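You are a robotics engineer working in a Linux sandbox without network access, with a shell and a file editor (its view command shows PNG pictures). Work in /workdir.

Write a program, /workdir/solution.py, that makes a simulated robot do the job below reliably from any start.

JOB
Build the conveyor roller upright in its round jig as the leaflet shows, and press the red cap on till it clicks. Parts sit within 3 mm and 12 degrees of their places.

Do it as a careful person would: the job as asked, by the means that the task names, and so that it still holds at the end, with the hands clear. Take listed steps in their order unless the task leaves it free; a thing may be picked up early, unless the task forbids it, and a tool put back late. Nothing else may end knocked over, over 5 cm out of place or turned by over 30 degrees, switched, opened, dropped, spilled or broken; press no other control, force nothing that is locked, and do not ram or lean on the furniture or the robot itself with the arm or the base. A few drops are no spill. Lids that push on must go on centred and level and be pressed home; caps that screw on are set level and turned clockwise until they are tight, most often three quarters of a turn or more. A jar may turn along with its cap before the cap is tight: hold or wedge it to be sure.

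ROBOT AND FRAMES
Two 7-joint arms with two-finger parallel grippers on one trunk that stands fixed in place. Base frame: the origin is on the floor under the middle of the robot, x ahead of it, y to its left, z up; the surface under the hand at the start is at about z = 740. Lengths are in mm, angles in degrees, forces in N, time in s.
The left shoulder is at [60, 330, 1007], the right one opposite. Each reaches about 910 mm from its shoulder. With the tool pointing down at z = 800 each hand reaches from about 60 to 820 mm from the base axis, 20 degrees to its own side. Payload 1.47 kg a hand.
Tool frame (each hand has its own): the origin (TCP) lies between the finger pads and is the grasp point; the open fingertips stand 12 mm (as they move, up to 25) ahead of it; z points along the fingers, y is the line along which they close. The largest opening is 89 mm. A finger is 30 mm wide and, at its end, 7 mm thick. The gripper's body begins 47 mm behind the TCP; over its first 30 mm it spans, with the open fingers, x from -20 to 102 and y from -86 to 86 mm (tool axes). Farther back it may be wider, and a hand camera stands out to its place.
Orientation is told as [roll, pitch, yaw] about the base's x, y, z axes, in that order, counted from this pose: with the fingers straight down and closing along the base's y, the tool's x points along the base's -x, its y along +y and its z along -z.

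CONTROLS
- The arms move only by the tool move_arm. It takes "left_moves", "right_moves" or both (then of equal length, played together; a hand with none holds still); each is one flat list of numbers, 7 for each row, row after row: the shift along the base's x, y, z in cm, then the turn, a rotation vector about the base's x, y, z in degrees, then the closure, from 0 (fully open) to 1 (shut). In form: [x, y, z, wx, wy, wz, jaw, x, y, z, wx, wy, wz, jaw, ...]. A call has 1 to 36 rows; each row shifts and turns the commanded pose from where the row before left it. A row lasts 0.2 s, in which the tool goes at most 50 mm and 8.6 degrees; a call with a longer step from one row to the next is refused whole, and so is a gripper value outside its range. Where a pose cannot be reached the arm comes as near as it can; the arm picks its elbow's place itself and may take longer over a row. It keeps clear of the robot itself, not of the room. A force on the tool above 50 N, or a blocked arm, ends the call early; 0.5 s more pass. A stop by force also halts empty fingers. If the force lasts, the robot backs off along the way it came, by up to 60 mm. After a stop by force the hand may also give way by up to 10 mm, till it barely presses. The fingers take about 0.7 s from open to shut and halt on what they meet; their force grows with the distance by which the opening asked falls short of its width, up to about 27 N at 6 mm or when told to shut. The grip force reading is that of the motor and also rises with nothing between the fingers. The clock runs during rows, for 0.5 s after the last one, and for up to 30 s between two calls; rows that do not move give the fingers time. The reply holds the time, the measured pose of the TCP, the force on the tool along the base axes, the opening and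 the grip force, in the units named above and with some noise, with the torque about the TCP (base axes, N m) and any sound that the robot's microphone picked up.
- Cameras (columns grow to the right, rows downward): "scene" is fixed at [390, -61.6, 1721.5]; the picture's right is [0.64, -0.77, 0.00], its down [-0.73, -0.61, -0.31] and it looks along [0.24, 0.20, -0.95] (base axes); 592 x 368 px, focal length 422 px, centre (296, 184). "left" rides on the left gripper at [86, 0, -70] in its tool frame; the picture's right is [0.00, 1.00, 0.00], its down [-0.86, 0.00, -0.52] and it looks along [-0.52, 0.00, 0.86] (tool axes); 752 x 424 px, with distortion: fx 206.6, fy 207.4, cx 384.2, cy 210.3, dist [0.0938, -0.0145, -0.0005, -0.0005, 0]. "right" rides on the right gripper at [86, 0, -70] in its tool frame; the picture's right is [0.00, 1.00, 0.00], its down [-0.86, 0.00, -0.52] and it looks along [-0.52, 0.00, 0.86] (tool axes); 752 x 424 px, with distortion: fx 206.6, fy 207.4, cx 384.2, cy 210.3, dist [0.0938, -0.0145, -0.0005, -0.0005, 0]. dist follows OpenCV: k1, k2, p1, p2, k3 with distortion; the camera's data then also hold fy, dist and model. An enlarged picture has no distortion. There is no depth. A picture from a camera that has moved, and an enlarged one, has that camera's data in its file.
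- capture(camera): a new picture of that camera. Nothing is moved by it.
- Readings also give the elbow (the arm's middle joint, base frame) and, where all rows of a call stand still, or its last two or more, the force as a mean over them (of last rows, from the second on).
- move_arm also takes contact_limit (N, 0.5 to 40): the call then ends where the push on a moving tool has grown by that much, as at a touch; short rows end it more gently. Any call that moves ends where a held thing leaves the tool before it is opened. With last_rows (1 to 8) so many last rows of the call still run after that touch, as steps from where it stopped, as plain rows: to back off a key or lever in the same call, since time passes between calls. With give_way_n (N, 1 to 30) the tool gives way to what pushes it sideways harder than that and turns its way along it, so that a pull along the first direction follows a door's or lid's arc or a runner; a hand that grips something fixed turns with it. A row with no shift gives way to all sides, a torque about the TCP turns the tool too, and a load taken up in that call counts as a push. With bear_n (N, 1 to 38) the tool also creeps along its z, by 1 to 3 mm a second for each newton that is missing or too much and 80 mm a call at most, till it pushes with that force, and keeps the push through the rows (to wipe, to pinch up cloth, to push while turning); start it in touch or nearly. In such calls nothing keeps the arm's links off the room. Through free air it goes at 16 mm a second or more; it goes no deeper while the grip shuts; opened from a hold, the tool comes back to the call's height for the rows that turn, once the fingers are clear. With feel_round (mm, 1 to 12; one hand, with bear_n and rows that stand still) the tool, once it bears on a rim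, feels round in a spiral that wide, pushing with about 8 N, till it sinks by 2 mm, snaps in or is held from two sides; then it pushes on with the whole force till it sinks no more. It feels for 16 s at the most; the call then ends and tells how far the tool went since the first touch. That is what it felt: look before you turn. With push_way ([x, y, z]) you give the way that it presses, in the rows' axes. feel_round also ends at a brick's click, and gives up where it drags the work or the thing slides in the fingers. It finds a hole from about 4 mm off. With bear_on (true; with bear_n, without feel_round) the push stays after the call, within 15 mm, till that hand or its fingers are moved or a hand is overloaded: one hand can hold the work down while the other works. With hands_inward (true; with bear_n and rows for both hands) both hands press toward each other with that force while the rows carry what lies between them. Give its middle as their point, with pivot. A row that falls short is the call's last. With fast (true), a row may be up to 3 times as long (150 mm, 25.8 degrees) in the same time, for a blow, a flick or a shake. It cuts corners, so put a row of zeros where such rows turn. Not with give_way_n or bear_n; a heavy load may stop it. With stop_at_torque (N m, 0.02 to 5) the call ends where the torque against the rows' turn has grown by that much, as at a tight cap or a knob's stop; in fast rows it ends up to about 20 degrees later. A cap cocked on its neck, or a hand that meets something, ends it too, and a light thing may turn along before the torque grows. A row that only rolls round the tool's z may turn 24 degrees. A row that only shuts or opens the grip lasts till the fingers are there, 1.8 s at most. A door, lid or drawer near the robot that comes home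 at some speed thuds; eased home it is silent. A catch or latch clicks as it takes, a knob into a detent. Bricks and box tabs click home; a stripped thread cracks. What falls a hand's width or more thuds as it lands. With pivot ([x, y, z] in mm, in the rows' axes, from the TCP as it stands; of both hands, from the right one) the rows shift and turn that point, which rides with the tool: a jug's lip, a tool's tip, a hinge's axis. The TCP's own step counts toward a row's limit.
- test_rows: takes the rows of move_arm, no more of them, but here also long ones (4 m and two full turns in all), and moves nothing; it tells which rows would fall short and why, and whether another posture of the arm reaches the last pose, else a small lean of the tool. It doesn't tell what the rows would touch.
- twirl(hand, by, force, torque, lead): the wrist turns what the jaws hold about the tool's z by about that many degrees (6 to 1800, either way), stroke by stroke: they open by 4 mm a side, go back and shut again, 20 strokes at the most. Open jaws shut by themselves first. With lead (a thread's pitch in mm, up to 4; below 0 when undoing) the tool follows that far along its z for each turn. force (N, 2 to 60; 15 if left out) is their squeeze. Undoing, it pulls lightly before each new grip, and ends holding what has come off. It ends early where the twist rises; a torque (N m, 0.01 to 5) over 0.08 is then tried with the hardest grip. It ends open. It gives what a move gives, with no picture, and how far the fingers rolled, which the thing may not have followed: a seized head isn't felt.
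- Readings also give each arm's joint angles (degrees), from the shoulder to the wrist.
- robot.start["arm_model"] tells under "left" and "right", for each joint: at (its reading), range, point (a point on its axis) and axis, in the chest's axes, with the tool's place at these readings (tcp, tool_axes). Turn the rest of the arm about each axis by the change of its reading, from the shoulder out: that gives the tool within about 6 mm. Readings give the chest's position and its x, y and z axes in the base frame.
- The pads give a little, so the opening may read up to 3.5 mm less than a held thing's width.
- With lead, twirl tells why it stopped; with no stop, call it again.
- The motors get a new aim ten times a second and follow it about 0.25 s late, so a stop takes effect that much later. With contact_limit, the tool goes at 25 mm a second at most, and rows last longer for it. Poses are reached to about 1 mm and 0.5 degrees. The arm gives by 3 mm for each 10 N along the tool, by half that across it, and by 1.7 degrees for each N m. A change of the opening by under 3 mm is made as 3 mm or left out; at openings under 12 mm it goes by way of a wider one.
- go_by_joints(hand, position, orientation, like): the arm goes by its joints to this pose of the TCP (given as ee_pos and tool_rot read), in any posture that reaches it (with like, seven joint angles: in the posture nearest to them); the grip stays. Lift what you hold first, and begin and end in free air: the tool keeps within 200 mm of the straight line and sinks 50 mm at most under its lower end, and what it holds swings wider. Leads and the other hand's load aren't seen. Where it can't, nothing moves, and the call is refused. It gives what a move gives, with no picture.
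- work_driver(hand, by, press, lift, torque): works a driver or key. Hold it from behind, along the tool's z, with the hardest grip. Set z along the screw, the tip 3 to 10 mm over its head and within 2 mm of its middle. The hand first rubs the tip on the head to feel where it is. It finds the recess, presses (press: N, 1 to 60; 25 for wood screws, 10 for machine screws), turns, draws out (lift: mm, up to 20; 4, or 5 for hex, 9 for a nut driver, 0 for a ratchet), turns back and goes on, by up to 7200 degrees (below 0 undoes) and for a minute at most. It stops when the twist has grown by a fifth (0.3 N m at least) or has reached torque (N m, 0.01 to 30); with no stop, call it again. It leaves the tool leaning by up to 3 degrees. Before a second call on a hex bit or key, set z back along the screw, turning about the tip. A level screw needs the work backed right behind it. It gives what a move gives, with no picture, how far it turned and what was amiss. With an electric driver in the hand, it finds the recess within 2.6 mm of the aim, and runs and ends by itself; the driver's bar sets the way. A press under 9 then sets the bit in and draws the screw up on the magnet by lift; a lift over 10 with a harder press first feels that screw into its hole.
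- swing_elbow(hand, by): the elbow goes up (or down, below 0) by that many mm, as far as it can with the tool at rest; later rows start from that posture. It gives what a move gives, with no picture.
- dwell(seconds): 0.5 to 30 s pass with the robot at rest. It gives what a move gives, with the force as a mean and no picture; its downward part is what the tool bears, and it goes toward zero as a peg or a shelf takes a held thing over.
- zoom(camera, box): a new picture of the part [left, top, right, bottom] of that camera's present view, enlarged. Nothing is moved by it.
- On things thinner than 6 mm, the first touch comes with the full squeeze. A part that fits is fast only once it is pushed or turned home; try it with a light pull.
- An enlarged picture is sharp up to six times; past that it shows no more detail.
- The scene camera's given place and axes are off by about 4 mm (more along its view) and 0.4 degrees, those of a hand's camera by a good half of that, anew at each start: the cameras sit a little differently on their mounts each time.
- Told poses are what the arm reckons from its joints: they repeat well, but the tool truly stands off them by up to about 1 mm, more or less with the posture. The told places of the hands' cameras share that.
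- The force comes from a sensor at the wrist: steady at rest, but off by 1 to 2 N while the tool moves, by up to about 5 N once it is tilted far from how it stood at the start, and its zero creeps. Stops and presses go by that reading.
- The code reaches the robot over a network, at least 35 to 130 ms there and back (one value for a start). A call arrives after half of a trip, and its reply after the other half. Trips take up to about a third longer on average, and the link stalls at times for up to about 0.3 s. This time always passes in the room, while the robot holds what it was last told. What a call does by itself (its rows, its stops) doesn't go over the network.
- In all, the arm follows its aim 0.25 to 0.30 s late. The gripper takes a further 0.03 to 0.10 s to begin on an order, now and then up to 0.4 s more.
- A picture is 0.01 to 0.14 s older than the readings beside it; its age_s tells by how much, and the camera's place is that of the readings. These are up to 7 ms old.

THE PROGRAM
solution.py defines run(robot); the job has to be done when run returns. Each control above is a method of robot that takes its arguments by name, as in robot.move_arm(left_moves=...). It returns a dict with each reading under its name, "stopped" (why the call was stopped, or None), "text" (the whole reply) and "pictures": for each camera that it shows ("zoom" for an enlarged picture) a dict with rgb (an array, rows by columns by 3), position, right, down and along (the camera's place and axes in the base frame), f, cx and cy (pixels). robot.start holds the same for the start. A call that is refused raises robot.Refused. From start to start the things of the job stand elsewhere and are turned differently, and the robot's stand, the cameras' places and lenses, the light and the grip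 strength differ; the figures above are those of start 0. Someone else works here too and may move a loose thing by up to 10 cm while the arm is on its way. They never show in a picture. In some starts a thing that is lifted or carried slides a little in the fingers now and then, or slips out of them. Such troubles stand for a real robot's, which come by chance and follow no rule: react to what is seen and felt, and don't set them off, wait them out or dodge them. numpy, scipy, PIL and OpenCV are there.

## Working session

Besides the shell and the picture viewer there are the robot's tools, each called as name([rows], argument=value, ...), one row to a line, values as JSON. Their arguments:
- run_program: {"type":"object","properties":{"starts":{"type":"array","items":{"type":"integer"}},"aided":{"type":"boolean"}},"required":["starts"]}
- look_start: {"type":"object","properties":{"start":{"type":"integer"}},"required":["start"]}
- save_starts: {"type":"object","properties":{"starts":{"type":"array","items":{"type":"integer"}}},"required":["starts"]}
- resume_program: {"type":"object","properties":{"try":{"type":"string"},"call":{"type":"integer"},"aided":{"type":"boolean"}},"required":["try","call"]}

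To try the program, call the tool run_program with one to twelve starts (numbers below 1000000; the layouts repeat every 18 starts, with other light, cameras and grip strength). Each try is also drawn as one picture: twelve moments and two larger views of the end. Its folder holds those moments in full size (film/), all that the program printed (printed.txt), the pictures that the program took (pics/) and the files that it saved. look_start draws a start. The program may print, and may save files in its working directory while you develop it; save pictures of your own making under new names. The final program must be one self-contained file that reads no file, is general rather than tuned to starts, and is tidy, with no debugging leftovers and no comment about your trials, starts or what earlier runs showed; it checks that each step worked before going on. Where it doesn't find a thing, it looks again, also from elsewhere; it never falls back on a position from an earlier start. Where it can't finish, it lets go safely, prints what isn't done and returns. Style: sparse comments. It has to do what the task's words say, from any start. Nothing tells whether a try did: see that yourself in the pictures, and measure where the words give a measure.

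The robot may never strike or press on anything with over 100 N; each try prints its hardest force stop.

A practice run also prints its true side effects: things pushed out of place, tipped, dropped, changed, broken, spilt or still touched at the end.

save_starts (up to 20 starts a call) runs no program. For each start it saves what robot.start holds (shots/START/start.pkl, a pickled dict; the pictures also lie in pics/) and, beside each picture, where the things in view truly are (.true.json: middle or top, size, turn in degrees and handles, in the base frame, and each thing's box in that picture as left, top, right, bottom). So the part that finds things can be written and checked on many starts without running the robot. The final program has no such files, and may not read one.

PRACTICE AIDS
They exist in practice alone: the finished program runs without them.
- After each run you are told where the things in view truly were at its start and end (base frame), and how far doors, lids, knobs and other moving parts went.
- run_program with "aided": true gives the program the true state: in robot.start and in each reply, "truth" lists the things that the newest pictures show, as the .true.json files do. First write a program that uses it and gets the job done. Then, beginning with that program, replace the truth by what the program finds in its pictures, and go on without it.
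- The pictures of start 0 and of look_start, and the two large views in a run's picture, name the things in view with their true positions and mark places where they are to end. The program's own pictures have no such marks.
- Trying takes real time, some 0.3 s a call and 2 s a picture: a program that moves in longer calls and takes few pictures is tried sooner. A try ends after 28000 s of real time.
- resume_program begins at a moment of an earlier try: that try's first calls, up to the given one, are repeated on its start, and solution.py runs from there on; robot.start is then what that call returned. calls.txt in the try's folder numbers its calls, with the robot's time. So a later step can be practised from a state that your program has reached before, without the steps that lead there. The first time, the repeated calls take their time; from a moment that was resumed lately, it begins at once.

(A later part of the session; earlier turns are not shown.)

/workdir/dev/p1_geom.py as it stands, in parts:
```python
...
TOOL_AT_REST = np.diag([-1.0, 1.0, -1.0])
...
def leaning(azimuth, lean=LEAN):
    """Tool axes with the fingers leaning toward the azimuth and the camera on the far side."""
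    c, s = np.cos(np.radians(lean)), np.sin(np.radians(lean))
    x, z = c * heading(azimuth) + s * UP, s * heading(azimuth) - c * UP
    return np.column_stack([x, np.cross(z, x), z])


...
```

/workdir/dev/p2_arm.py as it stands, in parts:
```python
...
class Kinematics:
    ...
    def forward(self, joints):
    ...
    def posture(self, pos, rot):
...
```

```bash
cd /workdir; cat dev/p5_bench.py
```

```text
# ---------------------------------------------------------------- the bench

class Bench:
    """What is known of the board and the things on it."""

    def __init__(self):
        self.top = 746.0
        self.low = self.high = None
        self.jig = self.tip = None
        self.posts = []
        self.loose = []
        self.mistaken = []
        self.built = []

    @property
    def middle(self):
        return np.r_[(self.low + self.high) / 2, self.top]

    @property
    def boss(self):
        return self.jig.at(JIG.height / 2)

    @property
    def seat(self):
        """The height at which the next part comes to rest."""
        return self.boss[2] + COLLAR + sum(part.height for part in self.built[1:])

    def set_top(self, z):
        for pose in [self.jig, self.tip] + [pose for _, pose in self.loose]:
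            if pose:
                pose.middle = pose.middle + (z - self.top) * UP
        self.top = z

    def place_jig(self, jig):
        if self.tip:
            self.tip = Pose(self.tip.middle + jig.middle - self.jig.middle, self.tip.rot)
        self.jig = jig

    def off_board(self, points):
        return np.maximum(self.low - points[..., :2], points[..., :2] - self.high).max(-1)

    def floor(self, points):
        return self.top - BOARD_THICKNESS * (self.off_board(points) > 2.5)

    def on_shaft(self, z):
        foot = self.boss - BOTTOM_PIN / 2 * UP
        return foot + (self.tip.middle - foot) * (z - foot[2]) / (self.tip.middle[2] - foot[2])

    def columns(self, without=None, built=None):
        """All obstacles as upright columns: x, y, radius and top."""
        built = self.built if built is None else built
        boss = self.boss
        columns = [[*boss[:2], 45, boss[2] - 23], [*boss[:2], 16, boss[2]]] + self.posts
        if built:
            columns.append([*boss[:2], 6, boss[2] + SHAFT.height - BOTTOM_PIN + 2])
            tops = boss[2] + COLLAR + np.cumsum([part.height for part in built[1:]])
            columns += [[*boss[:2], part.width / 2, top - 2 * part.six_sided] for part, top in zip(built[1:], tops)]
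        for part, pose in self.loose:
            if pose is without:
                continue
            if part is SHAFT:
                columns += [[*pose.at(h)[:2], 9, pose.at(h)[2] + 9] for h in range(-80, 81, 10)]
            else:
                across, upright = length(pose.axis[:2]), abs(pose.axis[2])
                columns.append([*pose.middle[:2], np.hypot(part.width, across * part.height) / 2,
                                pose.middle[2] + (upright * part.height + across * part.width) / 2])
        return np.array(columns)

    def find_board(self, views):
        points = []
        for view in views:
            labels, count = ndimage.label(ndimage.binary_opening(greenish(view), iterations=3))
            if count:
                pixels = np.argwhere(labels == 1 + np.bincount(labels.ravel())[1:].argmax())[::5, ::-1]
                points.append(view.onto(pixels.astype(float), self.top)[:, :2])
        if not points:
            raise Setback("the board is not in sight")
        self.low, self.high = np.percentile(np.concatenate(points), [0.05, 99.95], axis=0)
        if np.prod(self.high - self.low) < 1e5:
            raise Setback("too little of the board is in sight")

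    def find_jig(self, views):
        found = []
        for view in views:
            for contrast, pixel in spots(view, JIG, self.top)[:4]:
                guess = Pose(view.onto(pixel, self.top + 15) + 5.5 * UP)
                pose = fit([view], JIG_BASE, guess, [5, 5, 0, 0, 0, 0], blurs=(3, 1.5, 0.7, 0.3))
                if pose.match > 0.28 and self.off_board(pose.middle) < 30:
                    found.append((pose.match + contrast, pose))
        if not found:
            raise Setback("the jig is not in sight")
        return max(found, key=lambda f: f[0])[1]

    def find_standing_shaft(self, view):
        turned = [Pose(self.boss + (SHAFT.height / 2 - BOTTOM_PIN) * UP, turn(UP * angle)) for angle in range(0, 60, 15)]
        swings = [[*np.cross(np.radians(axis), 70 * UP), *axis] for axis in np.eye(3)[:2]]
        pose = best_fit([view], SHAFT.shape, turned, swings + [[0, 0, 1, 0, 0, 0], [0, 0, 0, 0, 0, 6]])
        found = pose.match > 0.28
        self.tip = Pose(pose.at(SHAFT.height / 2), turn(UP * azimuth_of(pose.rot[:, 0]))) if found else None
        return pose if found else None

    def find_on_shaft(self, view, part):
        shape = replace(part.shape, hexagons=())
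        places = [Pose(self.on_shaft(z + part.height / 2), self.tip.rot) for z in np.arange(self.seat, self.tip.middle[2] + 2)]
        guesses = sorted(places, key=lambda pose: -match_of([view], shape, pose, 1.0))[:9:4] + places[:1]
        spread = [0.7, 0.7, 1.2, 1, 1, 6 if shape.teeth else 0]
        pose = best_of(*(fit_closely([view], shape, guess, spread) for guess in guesses))
        astray = length(pose.middle - self.on_shaft(pose.middle[2]))
        if pose.match < 0.55 * part.sure or astray > 5 or pose.at(-part.height / 2)[2] < self.seat - 4:
            return None
        return pose if colour_share(view, part, pose) > 0.22 else None

    def stuck(self, part, pose):
        return part is not SHAFT and pose.at(-part.height / 2)[2] > self.seat + 7

    def at_rest(self, view, part, pose, within):
        """The pose, set level and onto the board or table if it is nearly so."""
        if part.reversible and pose.axis[2] < 0:
            pose = flipped(pose)
        if part is SHAFT or propped(part, pose):
            return pose
        standing = abs(pose.axis[2]) > 0.7
        z = self.floor(pose.middle) + (part.height if standing else part.width) / 2
        if abs(pose.middle[2] - z) > within:
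            return pose
        level = turn_between(pose.axis, unit(pose.axis * ([0, 0, 1] if standing else [1, 1, 0]))) @ pose.rot
        guess = Pose(view.onto(view.project(pose.middle), z), level)
        return Pose(fit([view], part.shape, guess, [0.5, 0.5, 0, 0, 0, 0], blurs=(0.3, 0.1)).middle, level, pose.match)

    def stack_mask(self, view, with_base):
        """The pixels that show the jig, what stands in it, or the shaft's cradle."""
        mask = np.zeros(view.rgb.shape[:2], np.uint8)
        posts = len(self.posts)
        columns = self.columns()[:2 + posts + len(self.built)]
        bottoms = [self.top, columns[0, 3]] + [self.top] * posts + [self.boss[2]] * len(self.built)
        for (x, y, radius, top), bottom in list(zip(columns, bottoms))[0 if with_base else 1:]:
            points = np.concatenate([ring(radius + 2, z, 24)[:, 0] for z in (bottom, top)]) + [x, y, 0]
            cv2.fillConvexPoly(mask, cv2.convexHull(view.project(points).clip(-9000, 9000).astype(np.int32)), 1)
        return mask > 0

    def candidates(self, view, part):
        """The pixels at which a loose part of this kind may be, each with its contrast."""
        hidden = None if part.colour in HUES else self.stack_mask(view, part.colour == "black")
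        found = []
        for contrast, pixel in spots(view, part, self.top, hidden)[:30]:
            place = view.onto(pixel, self.top + 7)
            if part.colour in HUES or (place[0] > self.low[0] - 45 and view.shows(place[None])[0]):
                found.append((contrast * (0.4 if self.off_board(place) > 35 else 1), pixel))
        return sorted(found, key=lambda spot: -spot[0])[:10]

    def sightings(self, view, part):
        if part is SHAFT:
            return [(pose.match, pose) for pose in find_lying_shaft(view, self.top, 3) if pose.match > 0.15]
        found = []
        for contrast, pixel in self.candidates(view, part):
            shape = replace(part.shape, hexagons=())
            pose = best_fit([view], shape, upright_guesses(view, part, pixel, self.top), [3, 3, 1, 3, 3, 0])
            if part.colour in HUES or pose.match + contrast > 0.55:
                found.append((pose.match + contrast, pose))
        return found

    def take_stock(self, views):
        """Lists the loose parts anew, the likeliest sightings of each kind."""
        wanted, first = ORDER[len(self.built):], not self.loose and not self.built
        self.loose = []
        for part in dict.fromkeys(wanted):
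            sightings = [(merit * 0.5 ** self.doubts(part, pose), pose)
                         for view in views for merit, pose in self.sightings(view, part)]
            distinct = []
            for _, pose in sorted(sightings, key=lambda sighting: -sighting[0]):
                if all(length((pose.middle - other.middle)[:2]) > 30 for other in distinct):
                    distinct.append(pose)
            self.loose += [(part, pose) for pose in distinct[:wanted.count(part)]]
            if first:
                self.mistaken += [(part, pose.middle) for pose in distinct[wanted.count(part):]]

    def doubts(self, part, pose):
        return (sum(kind is part and length((at - pose.middle)[:2]) < 20 for kind, at in self.mistaken)
                + (self.off_board(pose.middle) > 35))

    def count_in(self, part):
        self.built.append(part)
        alike = sorted((pose for kind, pose in self.loose if kind is part), key=lambda pose: -pose.match)
        for pose in alike[ORDER[len(self.built):].count(part):]:
            self.update(pose)

    def update(self, old, part=None, new=None):
        self.loose = [entry for entry in self.loose if entry[1] is not old] + ([(part, new)] if new else [])

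    def free_places(self):
        """Places on the board with room round them, the roomiest and most central first."""
        places = np.array([[x, y, self.top] for x in np.arange(self.low[0] + 45, self.high[0] - 40, 25)
                           for y in np.arange(self.low[1] + 60, self.high[1] - 55, 25)])
        columns = self.columns()
        room = (np.linalg.norm(places[:, None, :2] - columns[:, :2], axis=2) - columns[:, 2]).min(1)
        merit = np.minimum(room, 75) - 0.08 * np.linalg.norm(places - self.middle + [50, 0, 0], axis=1)
        return [places[k] for k in np.argsort(-merit) if room[k] > 38]


# ---------------------------------------------------------------- planning

@lru_cache
def hand_points(opening):
    """The hand as balls in the tool frame: x, y, z and radius."""
    half, tip = opening / 2, tip_reach(opening)
    boxes = [([-21, 0, -100], [29, 51, -46]), ([-38, 0, -150], [38, 51, -100]), ([-56, 0, -120], [-33, 25, -80]),
             ([-15, half, tip - 40], [15, half + 7, tip]), ([-10, half + 7, tip - 56], [10, half + 16, tip - 9]),
             ([-15, half, -75], [15, half * 0.75 + 50, tip - 50])]
    points = [np.stack(np.meshgrid(*[np.linspace(a, b, 2 + int((b - a) / 8)) for a, b in zip(low, high)]), -1)
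              for low, high in boxes]
    camera = [(75, -76), (95, -64), (110, -87), (90, -99)]
    points += [line([a[0], y, a[1]], [b[0], y, b[1]], 6)[:, 0] for a, b in zip(camera, camera[1:] + camera[:1])
               for y in (0, 6, 13)]
    points = np.concatenate([p.reshape(-1, 3) for p in points])
    points = np.concatenate([points, points * [1, -1, 1]])
    return np.r_[np.c_[points, np.zeros(len(points))], [[0, 0, z, 50] for z in range(-180, -241, -20)]]


def clearance(points, radii, columns):
    low = points[:, 2] - radii < columns[:, 3].max() + 15
    points, radii = points[low, None], radii[low, None]
    aside = np.hypot(points[..., 0] - columns[:, 0], points[..., 1] - columns[:, 1]) - columns[:, 2] - 2
    return (np.maximum(aside, points[..., 2] - columns[:, 3]) - radii).min(initial=15)


def park_pose(arm):
    return np.array([350.0, 290.0 * arm.kinematics.outward, 1100.0]), leaning(0, 40)


def upright_hold(held, azimuth):
    """Tool axes, turned to the azimuth, with which the held part stands upright."""
    rot = leaning(azimuth)
    return turn_between(rot @ held.axis, UP) @ rot


def propped(part, pose):
    """Whether a part neither stands nor lies flat, so that it is best set down before it is used."""
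    return part is not SHAFT and abs(wrap(tilt_of(pose.axis), 90)) > 6


def right_way_up(part, held):
    """A held pose, with that end of a reversible part called its top which the hand can turn upward."""
    return flipped(held) if part.reversible and not -45 < upright_lean(held.axis) <= 135 else held


@dataclass
class Reach:
    arm: Arm
    pos: np.ndarray
    rot: np.ndarray
    opening: float
    cost: float

    def holding(self, part, pose):
        """The pose that a part has in the tool frame once the pads have squared it up."""
        held = pose.inside(self.pos, self.rot)
        square = unit(held.axis * ([0, 1, 0] if abs(held.axis[1]) > 0.7 else [1, 0, 1]))
        return right_way_up(part, Pose(held.middle * [1, 0, 1], turn_between(held.axis, square) @ held.rot, 1.0))


class Planner:
    def __init__(self, bench):
        self.bench = bench

    def balls(self, arm, pos, rot, opening):
        hand = hand_points(round(opening))
        back, wrist = arm.kinematics.wrist(pos, rot)
        onward = unit(arm.kinematics.shoulder - wrist) + 0.1 * UP
        forearm = np.r_[np.linspace(back, wrist, 4), wrist + np.arange(20, 161, 20)[:, None] * onward]
        return np.r_[pos + hand[:, :3] @ rot.T, forearm], np.r_[hand[:, 3], np.full(len(forearm), 50)]

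    def floor_gap(self, arm, pos, rot, opening):
        points, radii = self.balls(arm, pos, rot, opening)
        return (points[:, 2] - radii - self.bench.floor(points)).min()

    def gap(self, arm, pos, rot, opening, columns):
        return clearance(*self.balls(arm, pos, rot, opening), columns)

    def strain(self, arm, pos, rot):
        """How awkward a pose is for the arm; infinite if it is out of reach."""
        body = arm.kinematics
        back, wrist = body.wrist(pos, rot)
        stretch, out = length(wrist - body.shoulder), body.outward * (wrist - body.shoulder)[1]
        idle = park_pose(arm)[0] * [1, -1, 1]
        if not 130 < stretch < 638 or out > 50 or length((back - idle)[:2]) < 150:
            return np.inf
        twist = abs(wrap(azimuth_of(np.cross(UP, rot[:, 1])) - azimuth_of(back - body.shoulder)))
        return np.inf if twist > 135 else twist + max(stretch - 590, 0) + 0.15 * max(-out - 330, 0) + max(out, 0)

    def over(self, arm, pos, rot, hang=0.0):
        """Where the hand can come in and leave above pos. `hang` is how far a held thing reaches below the TCP."""
        clear = max(self.bench.columns()[:, 3].max() + 52, self.bench.top + 150) if self.bench.jig else pos[2]
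        high = np.r_[pos[:2], max(pos[2], clear + max(hang, 28))]
        wrist = arm.kinematics.wrist(high, rot)[1] - arm.kinematics.shoulder
        excess = length(wrist[:2]) - np.sqrt(max(625 ** 2 - wrist[2] ** 2, 0))
        return high - max(excess, 0) * unit(wrist * [1, 1, 0])

    def confirmed(self, options):
        """The cheapest option that the arm's joints allow."""
        for reach in sorted((o for o in options if o.cost < np.inf), key=lambda o: o.cost)[:12]:
            body = reach.arm.kinematics
            joints, _ = body.posture(reach.pos, reach.rot)
            if joints is not None and body.follow(joints, self.over(reach.arm, reach.pos, reach.rot), reach.rot) is not None:
                return reach
        return None

    def passable(self, arm, part, held, waypoints, goal):
        """Whether straight moves through the waypoints are free for hand and part, and leave the goal within reach."""
        columns, body = self.bench.columns(), arm.kinematics
        pos, rot, joints = arm.aim, arm.aim_rot, arm.joints
        for next_pos, next_rot in waypoints:
            shift, spin = next_pos - pos, turn_of(next_rot @ rot.T)
            count = 1 + int(max(length(shift) / 20, length(spin) / 8))
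            for _ in range(count):
                pos, rot = pos + shift / count, turn(spin / count) @ rot
                joints = body.follow(joints, pos, rot)
                if joints is None or body.elbow_out(body.forward(joints)[2]) > 40:
                    return False
                rims = part.rims(held.carried(pos, rot))
                points, radii = self.balls(arm, pos, rot, part.span(held))
                points, radii = np.r_[points, rims], np.r_[radii, np.zeros(len(rims))]
                if clearance(points, radii, columns) < 6 or (points[:, 2] - radii).min() < self.bench.top + 10:
                    return False
        joints = body.follow(joints, goal, rot)
        return joints is not None and np.all((joints > body.limits[0] + 10) & (joints < body.limits[1] - 10))

    def reach(self, arm, pos, rot, width, columns, cost=0.0):
        """A pose that the hand comes down to from above, opened round a width, with what it costs."""
        cost += self.strain(arm, pos, rot)
        if cost < np.inf:
            way = np.linspace(pos + HOVER * UP, self.over(arm, pos, rot), 4)
            for play in (12, 7):
                gap = min(self.gap(arm, at, rot, width + play, columns) for at in (pos, *way[1:3]))
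                if gap > 1:
                    return Reach(arm, pos, rot, width + play, cost + 5 * max(10 - gap, 0) + 5 * (12 - play))
        return Reach(arm, pos, rot, width, np.inf)

    def grip(self, arm, middle, depth, span, azimuth, lean, columns, cost):
        """A grip whose lowest pad corners reach `depth` below a part's middle, or as far as the floor lets them."""
        rot, side, angle = leaning(azimuth, lean), np.sign(lean), np.radians(abs(lean))
        behind = depth * np.tan(angle)
        ahead = min(depth / np.tan(angle), 30 / np.cos(angle) - behind)
        corner = middle - depth * UP - side * (ahead - behind) / 2 * heading(azimuth)
        pos = corner - rot @ (finger_corner(span - 1.5) * [side, 1, 1])
        if self.strain(arm, pos, rot) < np.inf:
            lift = max(0, *(SKIM - self.floor_gap(arm, pos, rot, span + play) for play in (-1.5, 12)))
            if lift < min(depth + 1.5, 7.5):
                return self.reach(arm, pos + lift * UP, rot, span, columns, cost + 8 * lift)
        return Reach(arm, pos, rot, span, np.inf)

    def grips(self, arms, part, pose, handy=True, built=None):
        """Grips on a loose part. The handy ones hold it the way that it can go into the stack."""
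        middle, azimuth = pose.middle, azimuth_of(pose.axis)
        if abs(pose.axis[2]) > 0.7:
            depth = part.height / 2 - SKIM
            leans = (LEAN,) if handy else (LEAN, 25, 62, 5, -20)
            ways = [(part.width, a, lean, 0, 300 * abs(pose.axis @ heading(a + 90)) + abs(lean - LEAN))
                    for a in range(-130, 131, 10) for lean in leans]
        else:
            depth = np.clip(middle[2] - self.bench.floor(middle) - SKIM, 4, 14)
            turns = (0, 180) if part.reversible or not handy else (0,)
            leans = (-22, -12, -4) if handy else (-20, 5, 25, LEAN)
            ways = [(part.width, azimuth + t, lean, 0, 1.5 * abs(lean + 25)) for t in turns for lean in leans]
            if part is not SHAFT and handy:
                flush = [(part.width, azimuth + t, -4, 16 - part.height / 2, 35) for t in turns]
                ways = flush if part is CAP else ways + flush
            elif part is not SHAFT:
                ways += [(part.height, azimuth + t, lean, 0, 80) for t in (90, -90) for lean in leans]
        columns = self.bench.columns(pose, built)
        grips = [self.grip(arm, middle + shift * heading(a), depth, span, a, lean, columns, cost)
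                 for arm in arms for span, a, lean, shift, cost in ways]
        return sorted((grip for grip in grips if grip.cost < np.inf), key=lambda grip: grip.cost)

    def ways_on(self, arm, part, held):
        """Poses at which the hand can let go of the part at its place in the stack."""
        bench = self.bench
        if part is not ORDER[len(bench.built)] or abs(held.axis[1]) > 0.1 or not 38 < upright_lean(held.axis) < 95:
            return
        columns, azimuths = bench.columns(), np.arange(-130, 131, 10.0)
        if part is SHAFT:
            seated, travel, drops = bench.boss + (SHAFT.height / 2 - BOTTOM_PIN) * UP, BOTTOM_PIN, (0,)
        else:
            seated = np.r_[bench.boss[:2], bench.seat + part.height / 2]
            travel = bench.tip.middle[2] - bench.seat
            drops = np.arange(0, np.clip(travel - 7 - TOP_PIN * part.six_sided, 1, 40), 1.5)
            if part.six_sided:
                first = azimuth_of(bench.tip.rot[:, 0]) - azimuth_of(upright_hold(held, 0) @ held.rot[:, 0])
                azimuths = wrap(first + np.arange(0, 360, 60))
        for azimuth in azimuths:
            rot = upright_hold(held, azimuth)
            pos = seated - rot @ held.middle
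            cost = max(self.strain(arm, pos + rise * UP, rot) for rise in (0, travel + 15))
            for drop in drops if cost < np.inf else ():
                if self.gap(arm, pos + drop * UP, rot, part.width + 3, columns) > 0.8:
                    yield Reach(arm, pos + drop * UP, rot, part.width + 14, cost + drop)
                    break

    def straight_plan(self, arms, part, pose):
        """A grip from which the same hand can put the part in its place."""
        if propped(part, pose):
            return None
        options = []
        for arm in arms:
            for grip in self.grips([arm], part, pose)[:8]:
                onward = min((way.cost for way in self.ways_on(arm, part, grip.holding(part, pose))), default=np.inf)
                options.append(replace(grip, cost=grip.cost + onward))
        return self.confirmed(options)

    def plan(self, arms, part, pose):
        return self.straight_plan(arms, part, pose) or self.confirmed(self.grips(arms, part, pose, handy=False))

    def lookout(self, arms, point):
        """A pose from which a hand's camera sees a point from above."""
        options = []
        for arm in arms:
            azimuth = azimuth_of(point - arm.kinematics.shoulder)
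            for back in (0, 70, 140, 210, 280):
                pos, rot = point + 200 * UP - back * heading(azimuth), leaning(azimuth)
                options.append(Reach(arm, pos, rot, FULL_OPENING, self.strain(arm, pos, rot) + back / 3))
        return self.confirmed(options)

    def serves_stack(self, arm):
        """Whether the arm can work at the top of the stack from a wide enough range of sides."""
        top = self.bench.boss + 160 * UP
        return sum(self.strain(arm, top - rot @ finger_corner(30), rot) < np.inf
                   for rot in map(leaning, range(-130, 131, 10))) > 6

    def way_down(self, arm, arms, part, held):
        """A pose at which the hand can leave the part on a free place, so that a handy grip is then to be had."""
        takers = [other for other in arms if self.serves_stack(other)] or arms
        upright = upright_lean(held.axis)
        holds = [(leaning(0, np.clip(lean, -32, 60)), False) for lean in wrap(upright + np.array([90, -90]))
                 if -55 < lean < 75]
        if abs(held.axis[1]) > 0.7:
            holds = [(leaning(0, 25), False)]
        elif part is not SHAFT and -30 < upright < 72:
            holds.insert(0, (upright_hold(held, 0), True))
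        for allowed in (50, 110, 200):
            for hold, standing in holds:
                for place in self.bench.free_places()[:60]:
                    way = self.way_down_at(place, arm, takers, part, held, hold, standing, allowed + 60 * (not standing))
                    if way:
                        return way
        raise Setback(f"there is no free place for the {part.name}")

    def way_down_at(self, place, arm, takers, part, held, hold, standing, allowed):
        bench, columns = self.bench, self.bench.columns()

        def handy(pose):
            grips = self.grips(takers, part, pose, built=bench.built if part is SHAFT else ORDER)
            return grips and grips[0].cost < allowed

        rest = place + (part.height if standing else part.width) / 2 * UP
        if standing and not handy(Pose(rest)):
            return None
        options = []
        for azimuth in range(-130, 131, 10):
            rot = turn(UP * azimuth) @ hold
            pos = rest - rot @ held.middle
            rims = part.rims(held.carried(pos, rot))
            if self.strain(arm, pos, rot) > allowed + 25 or bench.off_board(rims).max() > -10:
                continue
            if clearance(rims, np.zeros(len(rims)), columns) < 12:
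                continue
            lift = max(0, SKIM - self.floor_gap(arm, pos, rot, part.span(held)), place[2] - rims[:, 2].min())
            if lift < 12 and (standing or handy(Pose(rest, lying(azimuth_of(rot @ held.axis))))):
                options.append(self.reach(arm, pos + lift * UP, rot, part.span(held), columns))
        return self.confirmed([option for option in options if option.cost < allowed + 25])
```

```bash
cd /workdir; cat dev/tail.py dev/x1.py dev/mk.sh dev/lg.sh; ls runs | tail -20; tail -30 runs/022_start1/calls.txt | cut -c1-260
```

```text
# ================= development logging
import pickle, time, traceback
_log = open('log.txt', 'w', buffering=1); _views = []; _depth = [0]; _t0 = time.time(); _state = {'t': 0, 'truth': {}}
def _f(x):
    if isinstance(x, Pose): return f"Pose({np.round(x.middle,1).tolist()} tilt {tilt_of(x.axis):.1f}@{azimuth_of(x.axis):.0f} spin {azimuth_of(x.rot[:,0])%60:.1f} m {x.match:.2f})"
    if isinstance(x, Part): return x.name
    if isinstance(x, Arm): return x.side
    if isinstance(x, View): return f"view{x.n}"
    if isinstance(x, Reach): return f"Reach({x.arm.side} {np.round(x.pos).tolist()} az {azimuth_of(np.cross(x.rot[:,1],UP))+180:.0f} lean {np.degrees(np.arctan2(x.rot[2,0],-x.rot[2,2])):.0f} cost {x.cost:.0f})"
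    if isinstance(x, np.ndarray): return 'R' if x.ndim > 1 else str(np.round(x, 1).tolist())
    if isinstance(x, (list, tuple)): return '[' + ', '.join(map(_f, x)) + ']'
    if isinstance(x, float): return f"{x:.1f}"
    return str(x)
def _p(*a): print(f"{_state['t']:6.1f} {time.time()-_t0:4.0f} " + ' ' * _depth[0], *a, file=_log)
def _wrap(cls, name, after=None, enter=True):
    fn = getattr(cls, name)
    def w(self, *a, **k):
        if enter: _p(name, *map(_f, a))
        _depth[0] += 1
        try: r = fn(self, *a, **k)
        except Exception as e:
            _depth[0] -= 1
            if not getattr(e, 'told', 0): _p(name, '!!', repr(e)[:150], '' if isinstance(e, Setback) else 'BUG ' + traceback.format_exc())
            e.told = 1; raise
        _depth[0] -= 1
        if after or r is not None: _p(name, '->', _f(r) if r is not None else '', after(self) if after else '')
        return r
    setattr(cls, name, w)
def _held(j):
    a, p, h = j.load
    return f"held {np.round(h.middle,1).tolist()} lean {np.degrees(np.arctan2(h.axis[0],-h.axis[2])):.1f} roll {np.degrees(h.axis[1]):.1f} m {h.match:.2f} w {a.width}"
for _n in ('pick', 'put_aside', 'stand_shaft', 'thread', 'press_cap', 'add', 'free_hands', 'survey', 'come_over', 'approach', 'take_off', 'make_room', 'shift_aside'):
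    if hasattr(Job, _n): _wrap(Job, _n)
for _n in ('inspect', 'locate', 'refine', 'way_on'): _wrap(Job, _n, enter=False)
_wrap(Job, 'slide_down', lambda j: f"foot {j.foot()[2]:.1f} seat {j.bench.seat:.1f}", False)
_wrap(Job, 'look_in_hand', _held, False)
_wrap(Job, 'measure_jig', lambda j: _f(j.bench.jig) + f' v{len(_views)-1}', False)
_wrap(Job, 'measure_tip', lambda j: _f(j.bench.tip) + f' v{len(_views)-1}', False)
_wrap(Job, 'calibrate', lambda j: _f([a.mount for a in j.arms]), False)
_wrap(Planner, 'plan', enter=False); _wrap(Planner, 'way_down', enter=False)
_wrap(Bench, 'take_stock', lambda b: f"board {_f(b.low)} {_f(b.high)} {b.top:.1f}" + ''.join(f"\n\t\t{p.name} {_f(q)}" for p, q in b.loose), False)
_look = Arm.look
def _look2(self, *a):
    v = _look(self, *a); v.n = len(_views)
    _views.append(dict(rgb=v.rgb.astype('u1'), position=v.position, right=v.axes[0], down=v.axes[1], along=v.axes[2], f=v.focal,
                       cx=v.middle[0] + .5, cy=v.middle[1] + .5, hand=v.hand, t=_state['t'], truth=_state.get('last')))
    return v
Arm.look = _look2
class _Spy:
    def __init__(self, robot): self._r = robot; self._n = 0
    def __getattr__(self, name):
        fn = getattr(self._r, name)
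        if name in ('start', 'Refused'): return fn
        def call(**k):
            r = fn(**k); self._n += 1; _state['t'] = r.get('t', _state['t']); _state['last'] = r.get('truth')
            side = k.get('hand') or ('left' if 'left_moves' in k else 'right')
            odd = [l for l in r['text'].split('\n') if any(w in l for w in ('sound', 'lean', 'short', 'heard'))]
            if name != 'zoom' and (r['stopped'] and 'as much as was asked' not in r['stopped'] or odd or _state.get('verbose')):
                _p(f'   #{self._n}', side, r[side + '_ee_pos'], 'F', r.get(side + '_mean force', r[side + '_force']), 'w', r[side + '_grip_width'], str(r['stopped'])[:70], *[o[:150] for o in odd])
            return r
        return call
_press = Job.press_cap
def _press2(self, *a):
    _state['verbose'] = True
    try: return _press(self, *a)
    finally: _state['verbose'] = False
Job.press_cap = _press2
_run = run
def run(robot):
    try: _run(_Spy(robot))
    except Exception: _p(traceback.format_exc()); print(traceback.format_exc()[-600:])
    pickle.dump(_views, open('views.pkl', 'wb'))
import numpy as np
def run(robot):
    def show(n,r):
        t=[x for x in r.get('truth') or [] if 'shaft' in x['name'] or 'jig' in x['name']]
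        print(n,r['t'],r['left_ee_pos'],r['left_tool_rot'],'F',r.get('left_mean force',r['left_force']),r['left_torque'],str(r['stopped'])[:60],[(x['centre'],x.get('tilt')) for x in t])
    def mv(n,row,k,**o): r=robot.move_arm(left_moves=(row+[0,0,0,1])*k,**o); show(n,r); return r
    mv('rest',[0,0,0],3)
    mv('down4',[0,0,-.14],27,contact_limit=4)
    for f in (5,8,8,12,12): mv(f'bear{f}',[0,0,0],6,bear_n=f,push_way=[0,0,-1])
    mv('rest',[0,0,0],3)
cd /workdir/dev; cat p[0-9]*.py > final.py; cat final.py ${1:-tail.py} > ../solution.py; python3 -m pyflakes final.py 2>/dev/null; python3 -c "exec(open('../solution.py').read().replace(\"open('log.txt'\",\"open('/dev/null'\"))"
# usage: lg.sh run_folder [from-pattern] [lines]
grep -v $'^\t' /workdir/runs/$1/log.txt | grep -v -E ' (come_over|plan|locate|measure_jig) ' | awk -v p="${2:-.}" '$0~p{f=1} f' | sed 's/Pose//; s/  */ /g' | cut -c1-${4:-150} | head -${3:-60}
015_start0
015_start3
015_start6
016_start0
016_start2
017_start1
017_start3
017_start4
017_start6
018_start1
018_start3
018_start4
018_start6
019_start3
020_start3
021_start4
022_start1
022_start5
022_start6
022_start7
278 474.2 s move_arm
279 475.4 s move_arm
280 476.6 s move_arm
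281 482.7 s move_arm
282 483.5 s move_arm
283 485.5 s move_arm
284 486.7 s move_arm
285 488.2 s move_arm
286 489.6 s move_arm
287 490.6 s move_arm
288 493.6 s go_by_joints
289 495.2 s move_arm
290 495.3 s zoom
291 498.1 s go_by_joints
292 499.3 s move_arm
293 499.3 s zoom
294 500.6 s zoom
295 504.9 s go_by_joints
296 505.7 s move_arm
297 508.1 s move_arm
298 508.2 s zoom
299 509.8 s move_arm
300 511.0 s move_arm
301 513.8 s move_arm
302 515.6 s move_arm
303 516.9 s move_arm
304 518.5 s move_arm
305 520.5 s move_arm
306 522.2 s move_arm
307 523.9 s move_arm
```

```bash
cd /workdir; grep -v $'^\t' runs/022_start1/log.txt | awk '$1>490' | cut -c1-200 | head -40
cat > solution.py <<'E'
import numpy as np
def run(robot):
    s = robot.start
    print({k: s[k] for k in s if k.startswith('right_')})
    for pos, o in (([646,78,1014],[0,-23,30]), ([500,-200,1050],[0,-40,0]), ([350,-290,1100],[0,-40,0])):
        try:
            r = robot.go_by_joints(hand='right', position=pos, orientation=o)
            print('ok', r['right_ee_pos'], r['right_joint angles'])
        except robot.Refused as e:
            print('refused', pos, e)
E
```

```text
 495.2  562    measure_jig ->  Pose([638.5, -45.1, 766.4] tilt 0.0@0 spin 0.0 m 0.59) v53
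 495.2  563   inspect -> Pose([639.9, -43.9, 898.3] tilt 0.2@34 spin 28.4 m 0.49) 
 495.2  563  add yellow bush False
 495.2  563   approach yellow bush Pose([466.7, -236.6, 752.7] tilt 15.3@173 spin 60.0 m 0.63)
 495.2  563    plan -> Reach(right [459.0, -238.0, 775.0] az 10 lean 47 cost 29) 
 495.2  563    come_over right [459.2, -237.9, 775.0] R
 499.3  571    locate -> Pose([469.2, -237.6, 751.6] tilt 23.5@180 spin 60.0 m 0.81) 
 499.3  571    plan -> Reach(right [462.0, -238.0, 774.0] az 360 lean 47 cost 23) 
 499.3  571    come_over right [461.6, -237.6, 773.8] R
 504.9  574   approach -> [Pose([469.2, -237.6, 751.6] tilt 23.5@180 spin 60.0 m 0.81), Reach(right [462.0, -238.0, 774.0] az 360 lean 47 cost 23)] 
 504.9  574   pick yellow bush Pose([469.2, -237.6, 751.6] tilt 23.5@180 spin 60.0 m 0.81) Reach(right [462.0, -238.0, 774.0] az 360 lean 47 cost 23)
 508.1  577    refine -> Pose([469.0, -237.7, 751.2] tilt 23.8@-179 spin 60.0 m 0.80) 
 520.5  591   pick -> Pose([469.0, -237.7, 751.2] tilt 23.8@-179 spin 60.0 m 0.80) 
 520.5  591   put_aside
 520.5  591    way_down -> Reach(right [646.0, 78.0, 776.0] az 30 lean 23 cost 6) 
 520.5  591    come_over right [645.9, 77.6, 811.4] R
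 523.9  597    come_over !! Setback('the right arm finds no way to [ 646.   78. 1014.]') 
 523.9  597  free_hands
 523.9  597   put_aside
 523.9  597    way_down -> Reach(right [646.0, 78.0, 776.0] az 30 lean 23 cost 6) 
 523.9  597    come_over right [645.9, 77.6, 811.4] R
 523.9  599    come_over !! Setback('the right arm finds no way to [ 646.   78. 1014.]') 
 523.9  599  free_hands
 523.9  599   put_aside
 523.9  599    way_down -> Reach(right [646.0, 78.0, 776.0] az 30 lean 23 cost 6) 
 523.9  599    come_over right [645.9, 77.6, 811.4] R
 523.9  601    come_over !! Setback('the right arm finds no way to [ 646.   78. 1014.]') 
 523.9  601  free_hands
 523.9  601   put_aside
 523.9  601    way_down -> Reach(right [646.0, 78.0, 776.0] az 30 lean 23 cost 6) 
 523.9  601    come_over right [645.9, 77.6, 811.4] R
 523.9  603    come_over !! Setback('the right arm finds no way to [ 646.   78. 1014.]') 
 523.9  603  free_hands
 523.9  603   put_aside
 523.9  603    way_down -> Reach(right [646.0, 78.0, 776.0] az 30 lean 23 cost 6) 
 523.9  603    come_over right [645.9, 77.6, 811.4] R
 523.9  605    come_over !! Setback('the right arm finds no way to [ 646.   78. 1014.]') 
 523.9  605  free_hands
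 523.9  605   put_aside
 523.9  605    way_down -> Reach(right [646.0, 78.0, 776.0] az 30 lean 23 cost 6) 
```

resume_program(try="022_start1", call=307, aided=true)

```text
start 1: the program ran to its end; ended at 524 s after 3 calls; force stops 0; side effects: roller bush is still touched; picture: runs/023_start1/film.png
truly, at the start (base frame, mm): round roller jig middle [639.0, -45.0, 766.0], turned 152.0 degrees; six-sided roller shaft middle [550.0, -11.0, 767.0], turned -91.0 degrees; black conveyor wheel middle [550.0, 131.0, 753.0], turned -56.0 degrees; long white spacer middle [669.0, 67.0, 764.0], turned -69.0 degrees; black conveyor wheel middle [754.0, -117.0, 753.0], turned 164.0 degrees; short blue spacer middle [462.0, -164.0, 751.0], turned 98.0 degrees; black conveyor wheel middle [583.0, 238.0, 753.0], turned 104.0 degrees; orange drive gear middle [573.0, -178.0, 754.0], turned 97.0 degrees; yellow bearing bush middle [469.0, -238.0, 751.0], turned -107.0 degrees; red retaining cap middle [477.0, 49.0, 753.0], turned 65.0 degrees; roller kit board middle [625.0, -10.0, 754.0], turned -90.0 degrees
truly, at the end (base frame, mm): round roller jig middle [639.0, -45.0, 766.0], turned 152.0 degrees; six-sided roller shaft middle [639.0, -45.0, 847.0], turned -33.0 degrees; black conveyor wheel middle [639.0, -45.0, 848.0], turned -94.0 degrees; long white spacer middle [640.0, -45.0, 823.0], turned -79.0 degrees; black conveyor wheel middle [639.0, -45.0, 798.0], turned 145.0 degrees; short blue spacer middle [639.0, -45.0, 866.0], turned 107.0 degrees; black conveyor wheel middle [639.0, -45.0, 884.0], turned 85.0 degrees; orange drive gear middle [639.0, -45.0, 899.0], turned 88.0 degrees; yellow bearing bush middle [467.0, -237.0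, 995.0], turned -107.0 degrees; red retaining cap middle [477.0, 49.0, 753.0], turned 65.0 degrees; roller kit board middle [625.0, -10.0, 754.0], turned -90.0 degrees; plate cassette middle [90.0, 610.0, 979.0], turned -90.0 degrees
{'right_ee_pos': [460.6, -236.7, 1017.1], 'right_tool_rot': [0.1, 46.9, -179.9], 'right_force': [0.2, -1.6, 0.2], 'right_torque': [0.16, 0.04, 0.18], 'right_grip_width': 21.6, 'right_grip_force': 27.8, 'right_joint angles': [36.1, -19.8, -0.3, 139.4, 125.2, -31.5, -103.5], 'right_elbow': [19.8, -360.1, 1300.0]}
refused [646, 78, 1014] it found no way there; nothing moved
refused [500, -200, 1050] it found no way there; nothing moved
refused [350, -290, 1100] it found no way there; nothing moved
```

```bash
cd /workdir; cat > solution.py <<'E'
import numpy as np
def run(robot):
    s = robot.start
    print(s['arm_model']['right']['range'] if 'arm_model' in s else None)
    for k in range(6):
        r = robot.move_arm(right_moves=[2,0,0,0,0,0,1]*1+[0,0,0,0,0,0,1]*2)
        print(r['right_ee_pos'], r['right_joint angles'], r['stopped'])
        try:
            r = robot.go_by_joints(hand='right', position=[646,78,1014], orientation=[0,23,-150])
            print('ok', r['right_ee_pos'], r['right_joint angles']); break
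        except robot.Refused as e:
            print('refused', e)
E
```

```text
(no output)
```

resume_program(try="022_start1", call=307)

```text
start 1: the program ran to its end; ended at 532 s after 12 calls; force stops 0; side effects: roller bush is still touched; picture: runs/024_start1/film.png
truly, at the start (base frame, mm): round roller jig middle [639.0, -45.0, 766.0], turned 152.0 degrees; six-sided roller shaft middle [550.0, -11.0, 767.0], turned -91.0 degrees; black conveyor wheel middle [550.0, 131.0, 753.0], turned -56.0 degrees; long white spacer middle [669.0, 67.0, 764.0], turned -69.0 degrees; black conveyor wheel middle [754.0, -117.0, 753.0], turned 164.0 degrees; short blue spacer middle [462.0, -164.0, 751.0], turned 98.0 degrees; black conveyor wheel middle [583.0, 238.0, 753.0], turned 104.0 degrees; orange drive gear middle [573.0, -178.0, 754.0], turned 97.0 degrees; yellow bearing bush middle [469.0, -238.0, 751.0], turned -107.0 degrees; red retaining cap middle [477.0, 49.0, 753.0], turned 65.0 degrees; roller kit board middle [625.0, -10.0, 754.0], turned -90.0 degrees
truly, at the end (base frame, mm): round roller jig middle [639.0, -45.0, 766.0], turned 152.0 degrees; six-sided roller shaft middle [639.0, -45.0, 847.0], turned -33.0 degrees; black conveyor wheel middle [639.0, -45.0, 848.0], turned -94.0 degrees; long white spacer middle [640.0, -45.0, 823.0], turned -79.0 degrees; black conveyor wheel middle [639.0, -45.0, 798.0], turned 145.0 degrees; short blue spacer middle [639.0, -45.0, 866.0], turned 107.0 degrees; black conveyor wheel middle [639.0, -45.0, 884.0], turned 85.0 degrees; orange drive gear middle [639.0, -45.0, 899.0], turned 88.0 degrees; yellow bearing bush middle [588.0, -238.0, 994.0], turned -107.0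 degrees; red retaining cap middle [477.0, 49.0, 753.0], turned 65.0 degrees; roller kit board middle [625.0, -10.0, 754.0], turned -90.0 degrees; plate cassette middle [90.0, 610.0, 979.0], turned -90.0 degrees
[[-175.0, 175.0], [-116.0, 118.0], [-175.0, 175.0], [-3.0, 181.0], [-175.0, 175.0], [-95.0, 178.0], [-175.0, 175.0]]
[481.0, -238.1, 1016.4] [36.0, -16.3, -2.6, 136.2, 124.8, -30.1, -104.9] None
refused it found no way there; nothing moved
[501.6, -238.2, 1016.8] [36.2, -12.8, -5.0, 132.4, 125.4, -28.9, -107.3] None
refused it found no way there; nothing moved
[521.6, -237.4, 1016.7] [36.6, -9.3, -7.3, 128.5, 126.8, -27.8, -110.1] None
refused it found no way there; nothing moved
[541.7, -237.9, 1016.7] [37.1, -5.7, -10.0, 124.1, 129.7, -26.6, -114.4] None
refused it found no way there; nothing moved
[561.8, -238.1, 1016.4] [37.1, -2.0, -12.4, 119.3, 134.2, -25.7, -120.1] None
refused it found no way there; nothing moved
[581.3, -237.8, 1017.0] [35.9, 1.6, -13.8, 114.2, 140.1, -25.0, -127.0] None
refused it found no way there; nothing moved
```

```bash
cd /workdir; cat > solution.py <<'E'
import numpy as np
def run(robot):
    s = robot.start
    def go(n, pos, o, **k):
        try:
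            r = robot.go_by_joints(hand='right', position=pos, orientation=o, **k)
            print(n, 'ok', r['right_ee_pos'], r['right_joint angles']); return True
        except robot.Refused as e:
            print(n, 'refused', e)
    go('same', s['right_ee_pos'], s['right_tool_rot'], like=s['right_joint angles'])
    print(robot.test_rows(right_moves=[18.5,31.5,0,0,0,30,1])['text'][:500])
    for k in range(6):
        r = robot.move_arm(right_moves=[0,0,0,0,5,0,1]*2+[0,0,0,0,0,0,1]*2)
        print(r['right_ee_pos'], r['right_tool_rot'], r['right_joint angles'], r['stopped'])
        if go('far', [646,78,1014], [0,23,-150]): break
E
```

```text
(no output)
```

resume_program(try="022_start1", call=307)

```text
start 1: the program ran to its end; ended at 534 s after 14 calls; force stops 0; side effects: roller bush is still touched; picture: runs/025_start1/film.png
truly, at the start (base frame, mm): round roller jig middle [639.0, -45.0, 766.0], turned 152.0 degrees; six-sided roller shaft middle [550.0, -11.0, 767.0], turned -91.0 degrees; black conveyor wheel middle [550.0, 131.0, 753.0], turned -56.0 degrees; long white spacer middle [669.0, 67.0, 764.0], turned -69.0 degrees; black conveyor wheel middle [754.0, -117.0, 753.0], turned 164.0 degrees; short blue spacer middle [462.0, -164.0, 751.0], turned 98.0 degrees; black conveyor wheel middle [583.0, 238.0, 753.0], turned 104.0 degrees; orange drive gear middle [573.0, -178.0, 754.0], turned 97.0 degrees; yellow bearing bush middle [469.0, -238.0, 751.0], turned -107.0 degrees; red retaining cap middle [477.0, 49.0, 753.0], turned 65.0 degrees; roller kit board middle [625.0, -10.0, 754.0], turned -90.0 degrees
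truly, at the end (base frame, mm): round roller jig middle [639.0, -45.0, 766.0], turned 152.0 degrees; six-sided roller shaft middle [639.0, -45.0, 847.0], turned -33.0 degrees; black conveyor wheel middle [639.0, -45.0, 848.0], turned -94.0 degrees; long white spacer middle [640.0, -45.0, 823.0], turned -79.0 degrees; black conveyor wheel middle [639.0, -45.0, 798.0], turned 145.0 degrees; short blue spacer middle [639.0, -45.0, 866.0], turned 107.0 degrees; black conveyor wheel middle [639.0, -45.0, 884.0], turned 85.0 degrees; orange drive gear middle [639.0, -45.0, 899.0], turned 88.0 degrees; yellow bearing bush middle [444.0, -237.0, 1000.0], turned -105.0 degrees; red retaining cap middle [477.0, 49.0, 753.0], turned 65.0 degrees; roller kit board middle [625.0, -10.0, 754.0], turned -90.0 degrees; plate cassette middle [90.0, 610.0, 979.0], turned -90.0 degrees
same ok [460.7, -236.9, 1017.1] [36.1, -19.7, -0.4, 139.3, 125.2, -31.6, -103.6]
every row is in reach
[461.1, -236.5, 1017.0] [0.2, 36.9, 180.0] [46.5, -14.1, -16.3, 126.3, 144.8, -39.1, -128.2] None
far refused it found no way there; nothing moved
[460.4, -236.9, 1016.9] [0.1, 26.8, -179.8] [50.9, -6.7, -27.9, 114.7, 162.2, -47.4, -148.3] None
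far refused it found no way there; nothing moved
[460.5, -236.5, 1017.0] [0.2, 16.8, -179.8] [47.9, 2.9, -32.7, 104.1, 176.5, -57.3, -163.2] None
far refused it found no way there; nothing moved
[461.0, -236.4, 1017.3] [0.0, 6.9, -180.0] [6.7, 11.1, 9.1, 94.0, 176.1, -68.4, -163.3] None
far refused it found no way there; nothing moved
[460.6, -236.6, 1017.5] [0.1, -2.9, 180.0] [-0.8, 20.5, 18.8, 83.9, 174.2, -79.5, -161.7] None
far refused it found no way there; nothing moved
[460.5, -236.8, 1017.0] [0.1, -13.1, -179.9] [-4.6, 31.2, 27.1, 73.1, 170.8, -91.1, -158.7] None
far refused it found no way there; nothing moved
```

```bash
cd /workdir; cat dev/p1_geom.py; cat dev/p1_geom.py dev/p2_arm.py > solution.py; cat >> solution.py <<'E'

def run(robot):
    s = robot.start
    k = Kinematics(s, 'right')
    state = {'j': np.array(s['right_joint angles'])}
    def go(n, pos, rot, like):
        o = Rotation.from_matrix(rot @ TOOL_AT_REST).as_euler("xyz", degrees=True).tolist()
        try:
            r = robot.go_by_joints(hand='right', position=list(map(float, pos)), orientation=o, like=list(map(float, like)))
            state['j'] = np.array(r['right_joint angles'])
            print(n, 'ok', r['right_ee_pos'], r['right_joint angles'], 'like', np.round(like)); return True
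        except robot.Refused as e:
            print(n, 'refused', np.round(pos), np.round(like), e)
    j0 = state['j']; p0, r0 = k.forward(j0)[:2]
    print('fk', p0)
    normal = k.posture(p0, r0)[0]; print('normal', normal)
    print('path', [np.round(k.forward(j)[0]).tolist() for j in np.linspace(j0, normal, 7)])
    far = k.posture(np.array([646,78,1014.]), leaning(30, 23))[0]
    print('path', [np.round(k.forward(j)[0]).tolist() for j in np.linspace(j0, far, 7)])
    go('small', p0 + [30, 0, 0], r0, j0)
    for f in np.linspace(0.1, 1, 10):
        j = j0 + f * (normal - j0); p, r = k.forward(j)[:2]
        go(f'{f:.1f}', p, r, j)
    go('far', [646,78,1014.], leaning(30, 23), far)
E
```

```text
"""Builds the conveyor roller in its jig.

Parts are pinched with the fingers' corners and the hand leaning, so that the hand's
camera looks down the bore and the hand can follow each part down the shaft.
Lengths are in mm, angles in degrees.
"""
import re
from dataclasses import dataclass, field, replace
from functools import lru_cache
from itertools import product

import cv2
import numpy as np
from scipy import ndimage
from scipy.spatial.transform import Rotation

UP = np.array([0.0, 0.0, 1.0])
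TOOL_AT_REST = np.diag([-1.0, 1.0, -1.0])
LEAN = 47.0
SKIM = 1.2
HOVER = 50.0
FULL_OPENING = 89.0
CAMERA_PLACE = np.array([86.0, 0.0, -70.7])
CAMERA_AXES = np.array([[0.0, 1.0, 0.0], [-0.8563, 0.0, -0.5165], [-0.5165, 0.0, 0.8563]])


class Setback(Exception):
    """A step did not work, and may be tried again."""


class GiveUp(Exception):
    """The job cannot be finished."""


# ---------------------------------------------------------------- geometry

def unit(v):
    v = np.asarray(v, float)
    return v / np.linalg.norm(v, axis=-1, keepdims=True)


def length(v):
    return float(np.linalg.norm(v))


def turn(vector):
    return cv2.Rodrigues(np.radians(np.asarray(vector, float)))[0]


def turn_of(matrix):
    return np.degrees(Rotation.from_matrix(matrix).as_rotvec())


def turn_between(a, b):
    axis = np.cross(a, b)
    angle = np.degrees(np.arctan2(length(axis), a @ b))
    return turn(axis / max(length(axis), 1e-9) * angle)


def heading(azimuth):
    return np.array([np.cos(np.radians(azimuth)), np.sin(np.radians(azimuth)), 0.0])


def azimuth_of(v):
    return float(np.degrees(np.arctan2(v[1], v[0])))


def tilt_of(axis):
    return float(np.degrees(np.arccos(np.clip(axis[2], -1, 1))))


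def wrap(angle, period=360.0):
    return (angle + period / 2) % period - period / 2


def leaning(azimuth, lean=LEAN):
    """Tool axes with the fingers leaning toward the azimuth and the camera on the far side."""
    c, s = np.cos(np.radians(lean)), np.sin(np.radians(lean))
    x, z = c * heading(azimuth) + s * UP, s * heading(azimuth) - c * UP
    return np.column_stack([x, np.cross(z, x), z])


def upright_lean(axis):
    """The hand's lean at which an axis, given in the tool frame, stands upright."""
    return float(np.degrees(np.arctan2(axis[0], -axis[2])))


def tip_reach(opening):
    return np.sqrt(52.0 ** 2 - (opening / 2 - 10) ** 2) - 27.0


def finger_corner(opening):
    """The corner of the pads that is lowest in a leaning hand, in the tool frame."""
    return np.array([-15.0, 0.0, tip_reach(opening)])
```

resume_program(try="022_start1", call=307)

```text
start 1: the program ran to its end; ended at 539 s after 12 calls; force stops 0; side effects: roller bush is still touched; picture: runs/026_start1/film.png
truly, at the start (base frame, mm): round roller jig middle [639.0, -45.0, 766.0], turned 152.0 degrees; six-sided roller shaft middle [550.0, -11.0, 767.0], turned -91.0 degrees; black conveyor wheel middle [550.0, 131.0, 753.0], turned -56.0 degrees; long white spacer middle [669.0, 67.0, 764.0], turned -69.0 degrees; black conveyor wheel middle [754.0, -117.0, 753.0], turned 164.0 degrees; short blue spacer middle [462.0, -164.0, 751.0], turned 98.0 degrees; black conveyor wheel middle [583.0, 238.0, 753.0], turned 104.0 degrees; orange drive gear middle [573.0, -178.0, 754.0], turned 97.0 degrees; yellow bearing bush middle [469.0, -238.0, 751.0], turned -107.0 degrees; red retaining cap middle [477.0, 49.0, 753.0], turned 65.0 degrees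; roller kit board middle [625.0, -10.0, 754.0], turned -90.0 degrees
truly, at the end (base frame, mm): round roller jig middle [639.0, -45.0, 766.0], turned 152.0 degrees; six-sided roller shaft middle [639.0, -45.0, 847.0], turned -33.0 degrees; black conveyor wheel middle [639.0, -45.0, 848.0], turned -94.0 degrees; long white spacer middle [640.0, -45.0, 823.0], turned -79.0 degrees; black conveyor wheel middle [639.0, -45.0, 798.0], turned 145.0 degrees; short blue spacer middle [639.0, -45.0, 866.0], turned 107.0 degrees; black conveyor wheel middle [639.0, -45.0, 884.0], turned 85.0 degrees; orange drive gear middle [639.0, -45.0, 899.0], turned 88.0 degrees; yellow bearing bush middle [644.0, 77.0, 990.0], turned -78.0 degrees; red retaining cap middle [477.0, 49.0, 753.0], turned 65.0 degrees; roller kit board middle [625.0, -10.0, 754.0], turned -90.0 degrees; conveyor roller leaflet middle [941.0, 47.0, 873.0], turned -103.0 degrees; plate cassette middle [90.0, 610.0, 979.0], turned -90.0 degrees
fk [ 460.35561031 -236.39334252 1016.96515147]
normal [  1.27347387 -39.89486697  13.77882498 163.41963937 -13.9454207
  10.30858878  28.22163315]
path [[460.0, -236.0, 1017.0], [502.0, -250.0, 1066.0], [520.0, -241.0, 1103.0], [519.0, -222.0, 1116.0], [506.0, -207.0, 1102.0], [485.0, -209.0, 1064.0], [460.0, -236.0, 1017.0]]
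path [[460.0, -236.0, 1017.0], [555.0, -151.0, 1088.0], [605.0, -52.0, 1137.0], [622.0, 36.0, 1148.0], [622.0, 94.0, 1121.0], [626.0, 108.0, 1068.0], [646.0, 78.0, 1014.0]]
small ok [490.7, -236.4, 1016.6] [36.1, -14.5, -3.5, 134.4, 124.9, -29.7, -105.7] like [  36.  -20.   -0.  139.  125.  -32. -104.]
0.1 ok [487.3, -246.8, 1046.9] [32.1, -22.0, 1.7, 141.9, 111.3, -27.2, -90.3] like [ 33. -22.   1. 142. 111. -27. -90.]
0.2 ok [507.1, -248.6, 1074.9] [29.1, -23.7, 2.6, 143.7, 98.5, -23.1, -78.4] like [ 29. -24.   3. 144.  97. -23. -77.]
0.3 ok [518.0, -244.6, 1096.7] [26.3, -25.8, 3.4, 147.1, 81.7, -19.5, -62.4] like [ 26. -26.   4. 147.  83. -19. -64.]
0.4 ok [522.3, -234.5, 1111.9] [20.1, -28.1, 6.7, 149.6, 66.9, -13.9, -47.9] like [ 22. -28.   5. 149.  70. -15. -51.]
0.5 ok [519.6, -222.6, 1116.3] [17.4, -29.2, 9.1, 149.0, 67.3, -9.9, -48.0] like [ 19. -30.   7. 151.  56. -11. -38.]
0.6 ok [512.2, -211.8, 1110.8] [13.4, -31.7, 10.9, 152.8, 48.7, -5.9, -30.0] like [ 15. -32.   8. 154.  42.  -6. -24.]
0.7 ok [501.9, -206.3, 1096.0] [11.9, -33.9, 9.1, 156.4, 26.3, -2.3, -10.0] like [ 12. -34.  10. 156.  28.  -2. -11.]
0.8 ok [489.1, -206.7, 1073.3] [8.1, -35.9, 11.1, 158.5, 14.4, 2.2, 1.5] like [  8. -36.  11. 159.  14.   2.   2.]
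0.9 ok [474.8, -216.7, 1045.8] [4.8, -38.0, 12.3, 161.0, 0.0, 6.3, 15.0] like [  5. -38.  12. 161.  -0.   6.  15.]
1.0 ok [460.2, -237.1, 1016.3] [1.4, -39.9, 13.5, 163.7, -13.7, 9.9, 27.8] like [  1. -40.  14. 163. -14.  10.  28.]
far ok [646.6, 78.6, 1013.9] [35.1, 31.5, 0.5, 74.2, -3.2, 51.4, 7.0] like [36. 31. -0. 74. -2. 51.  7.]
```

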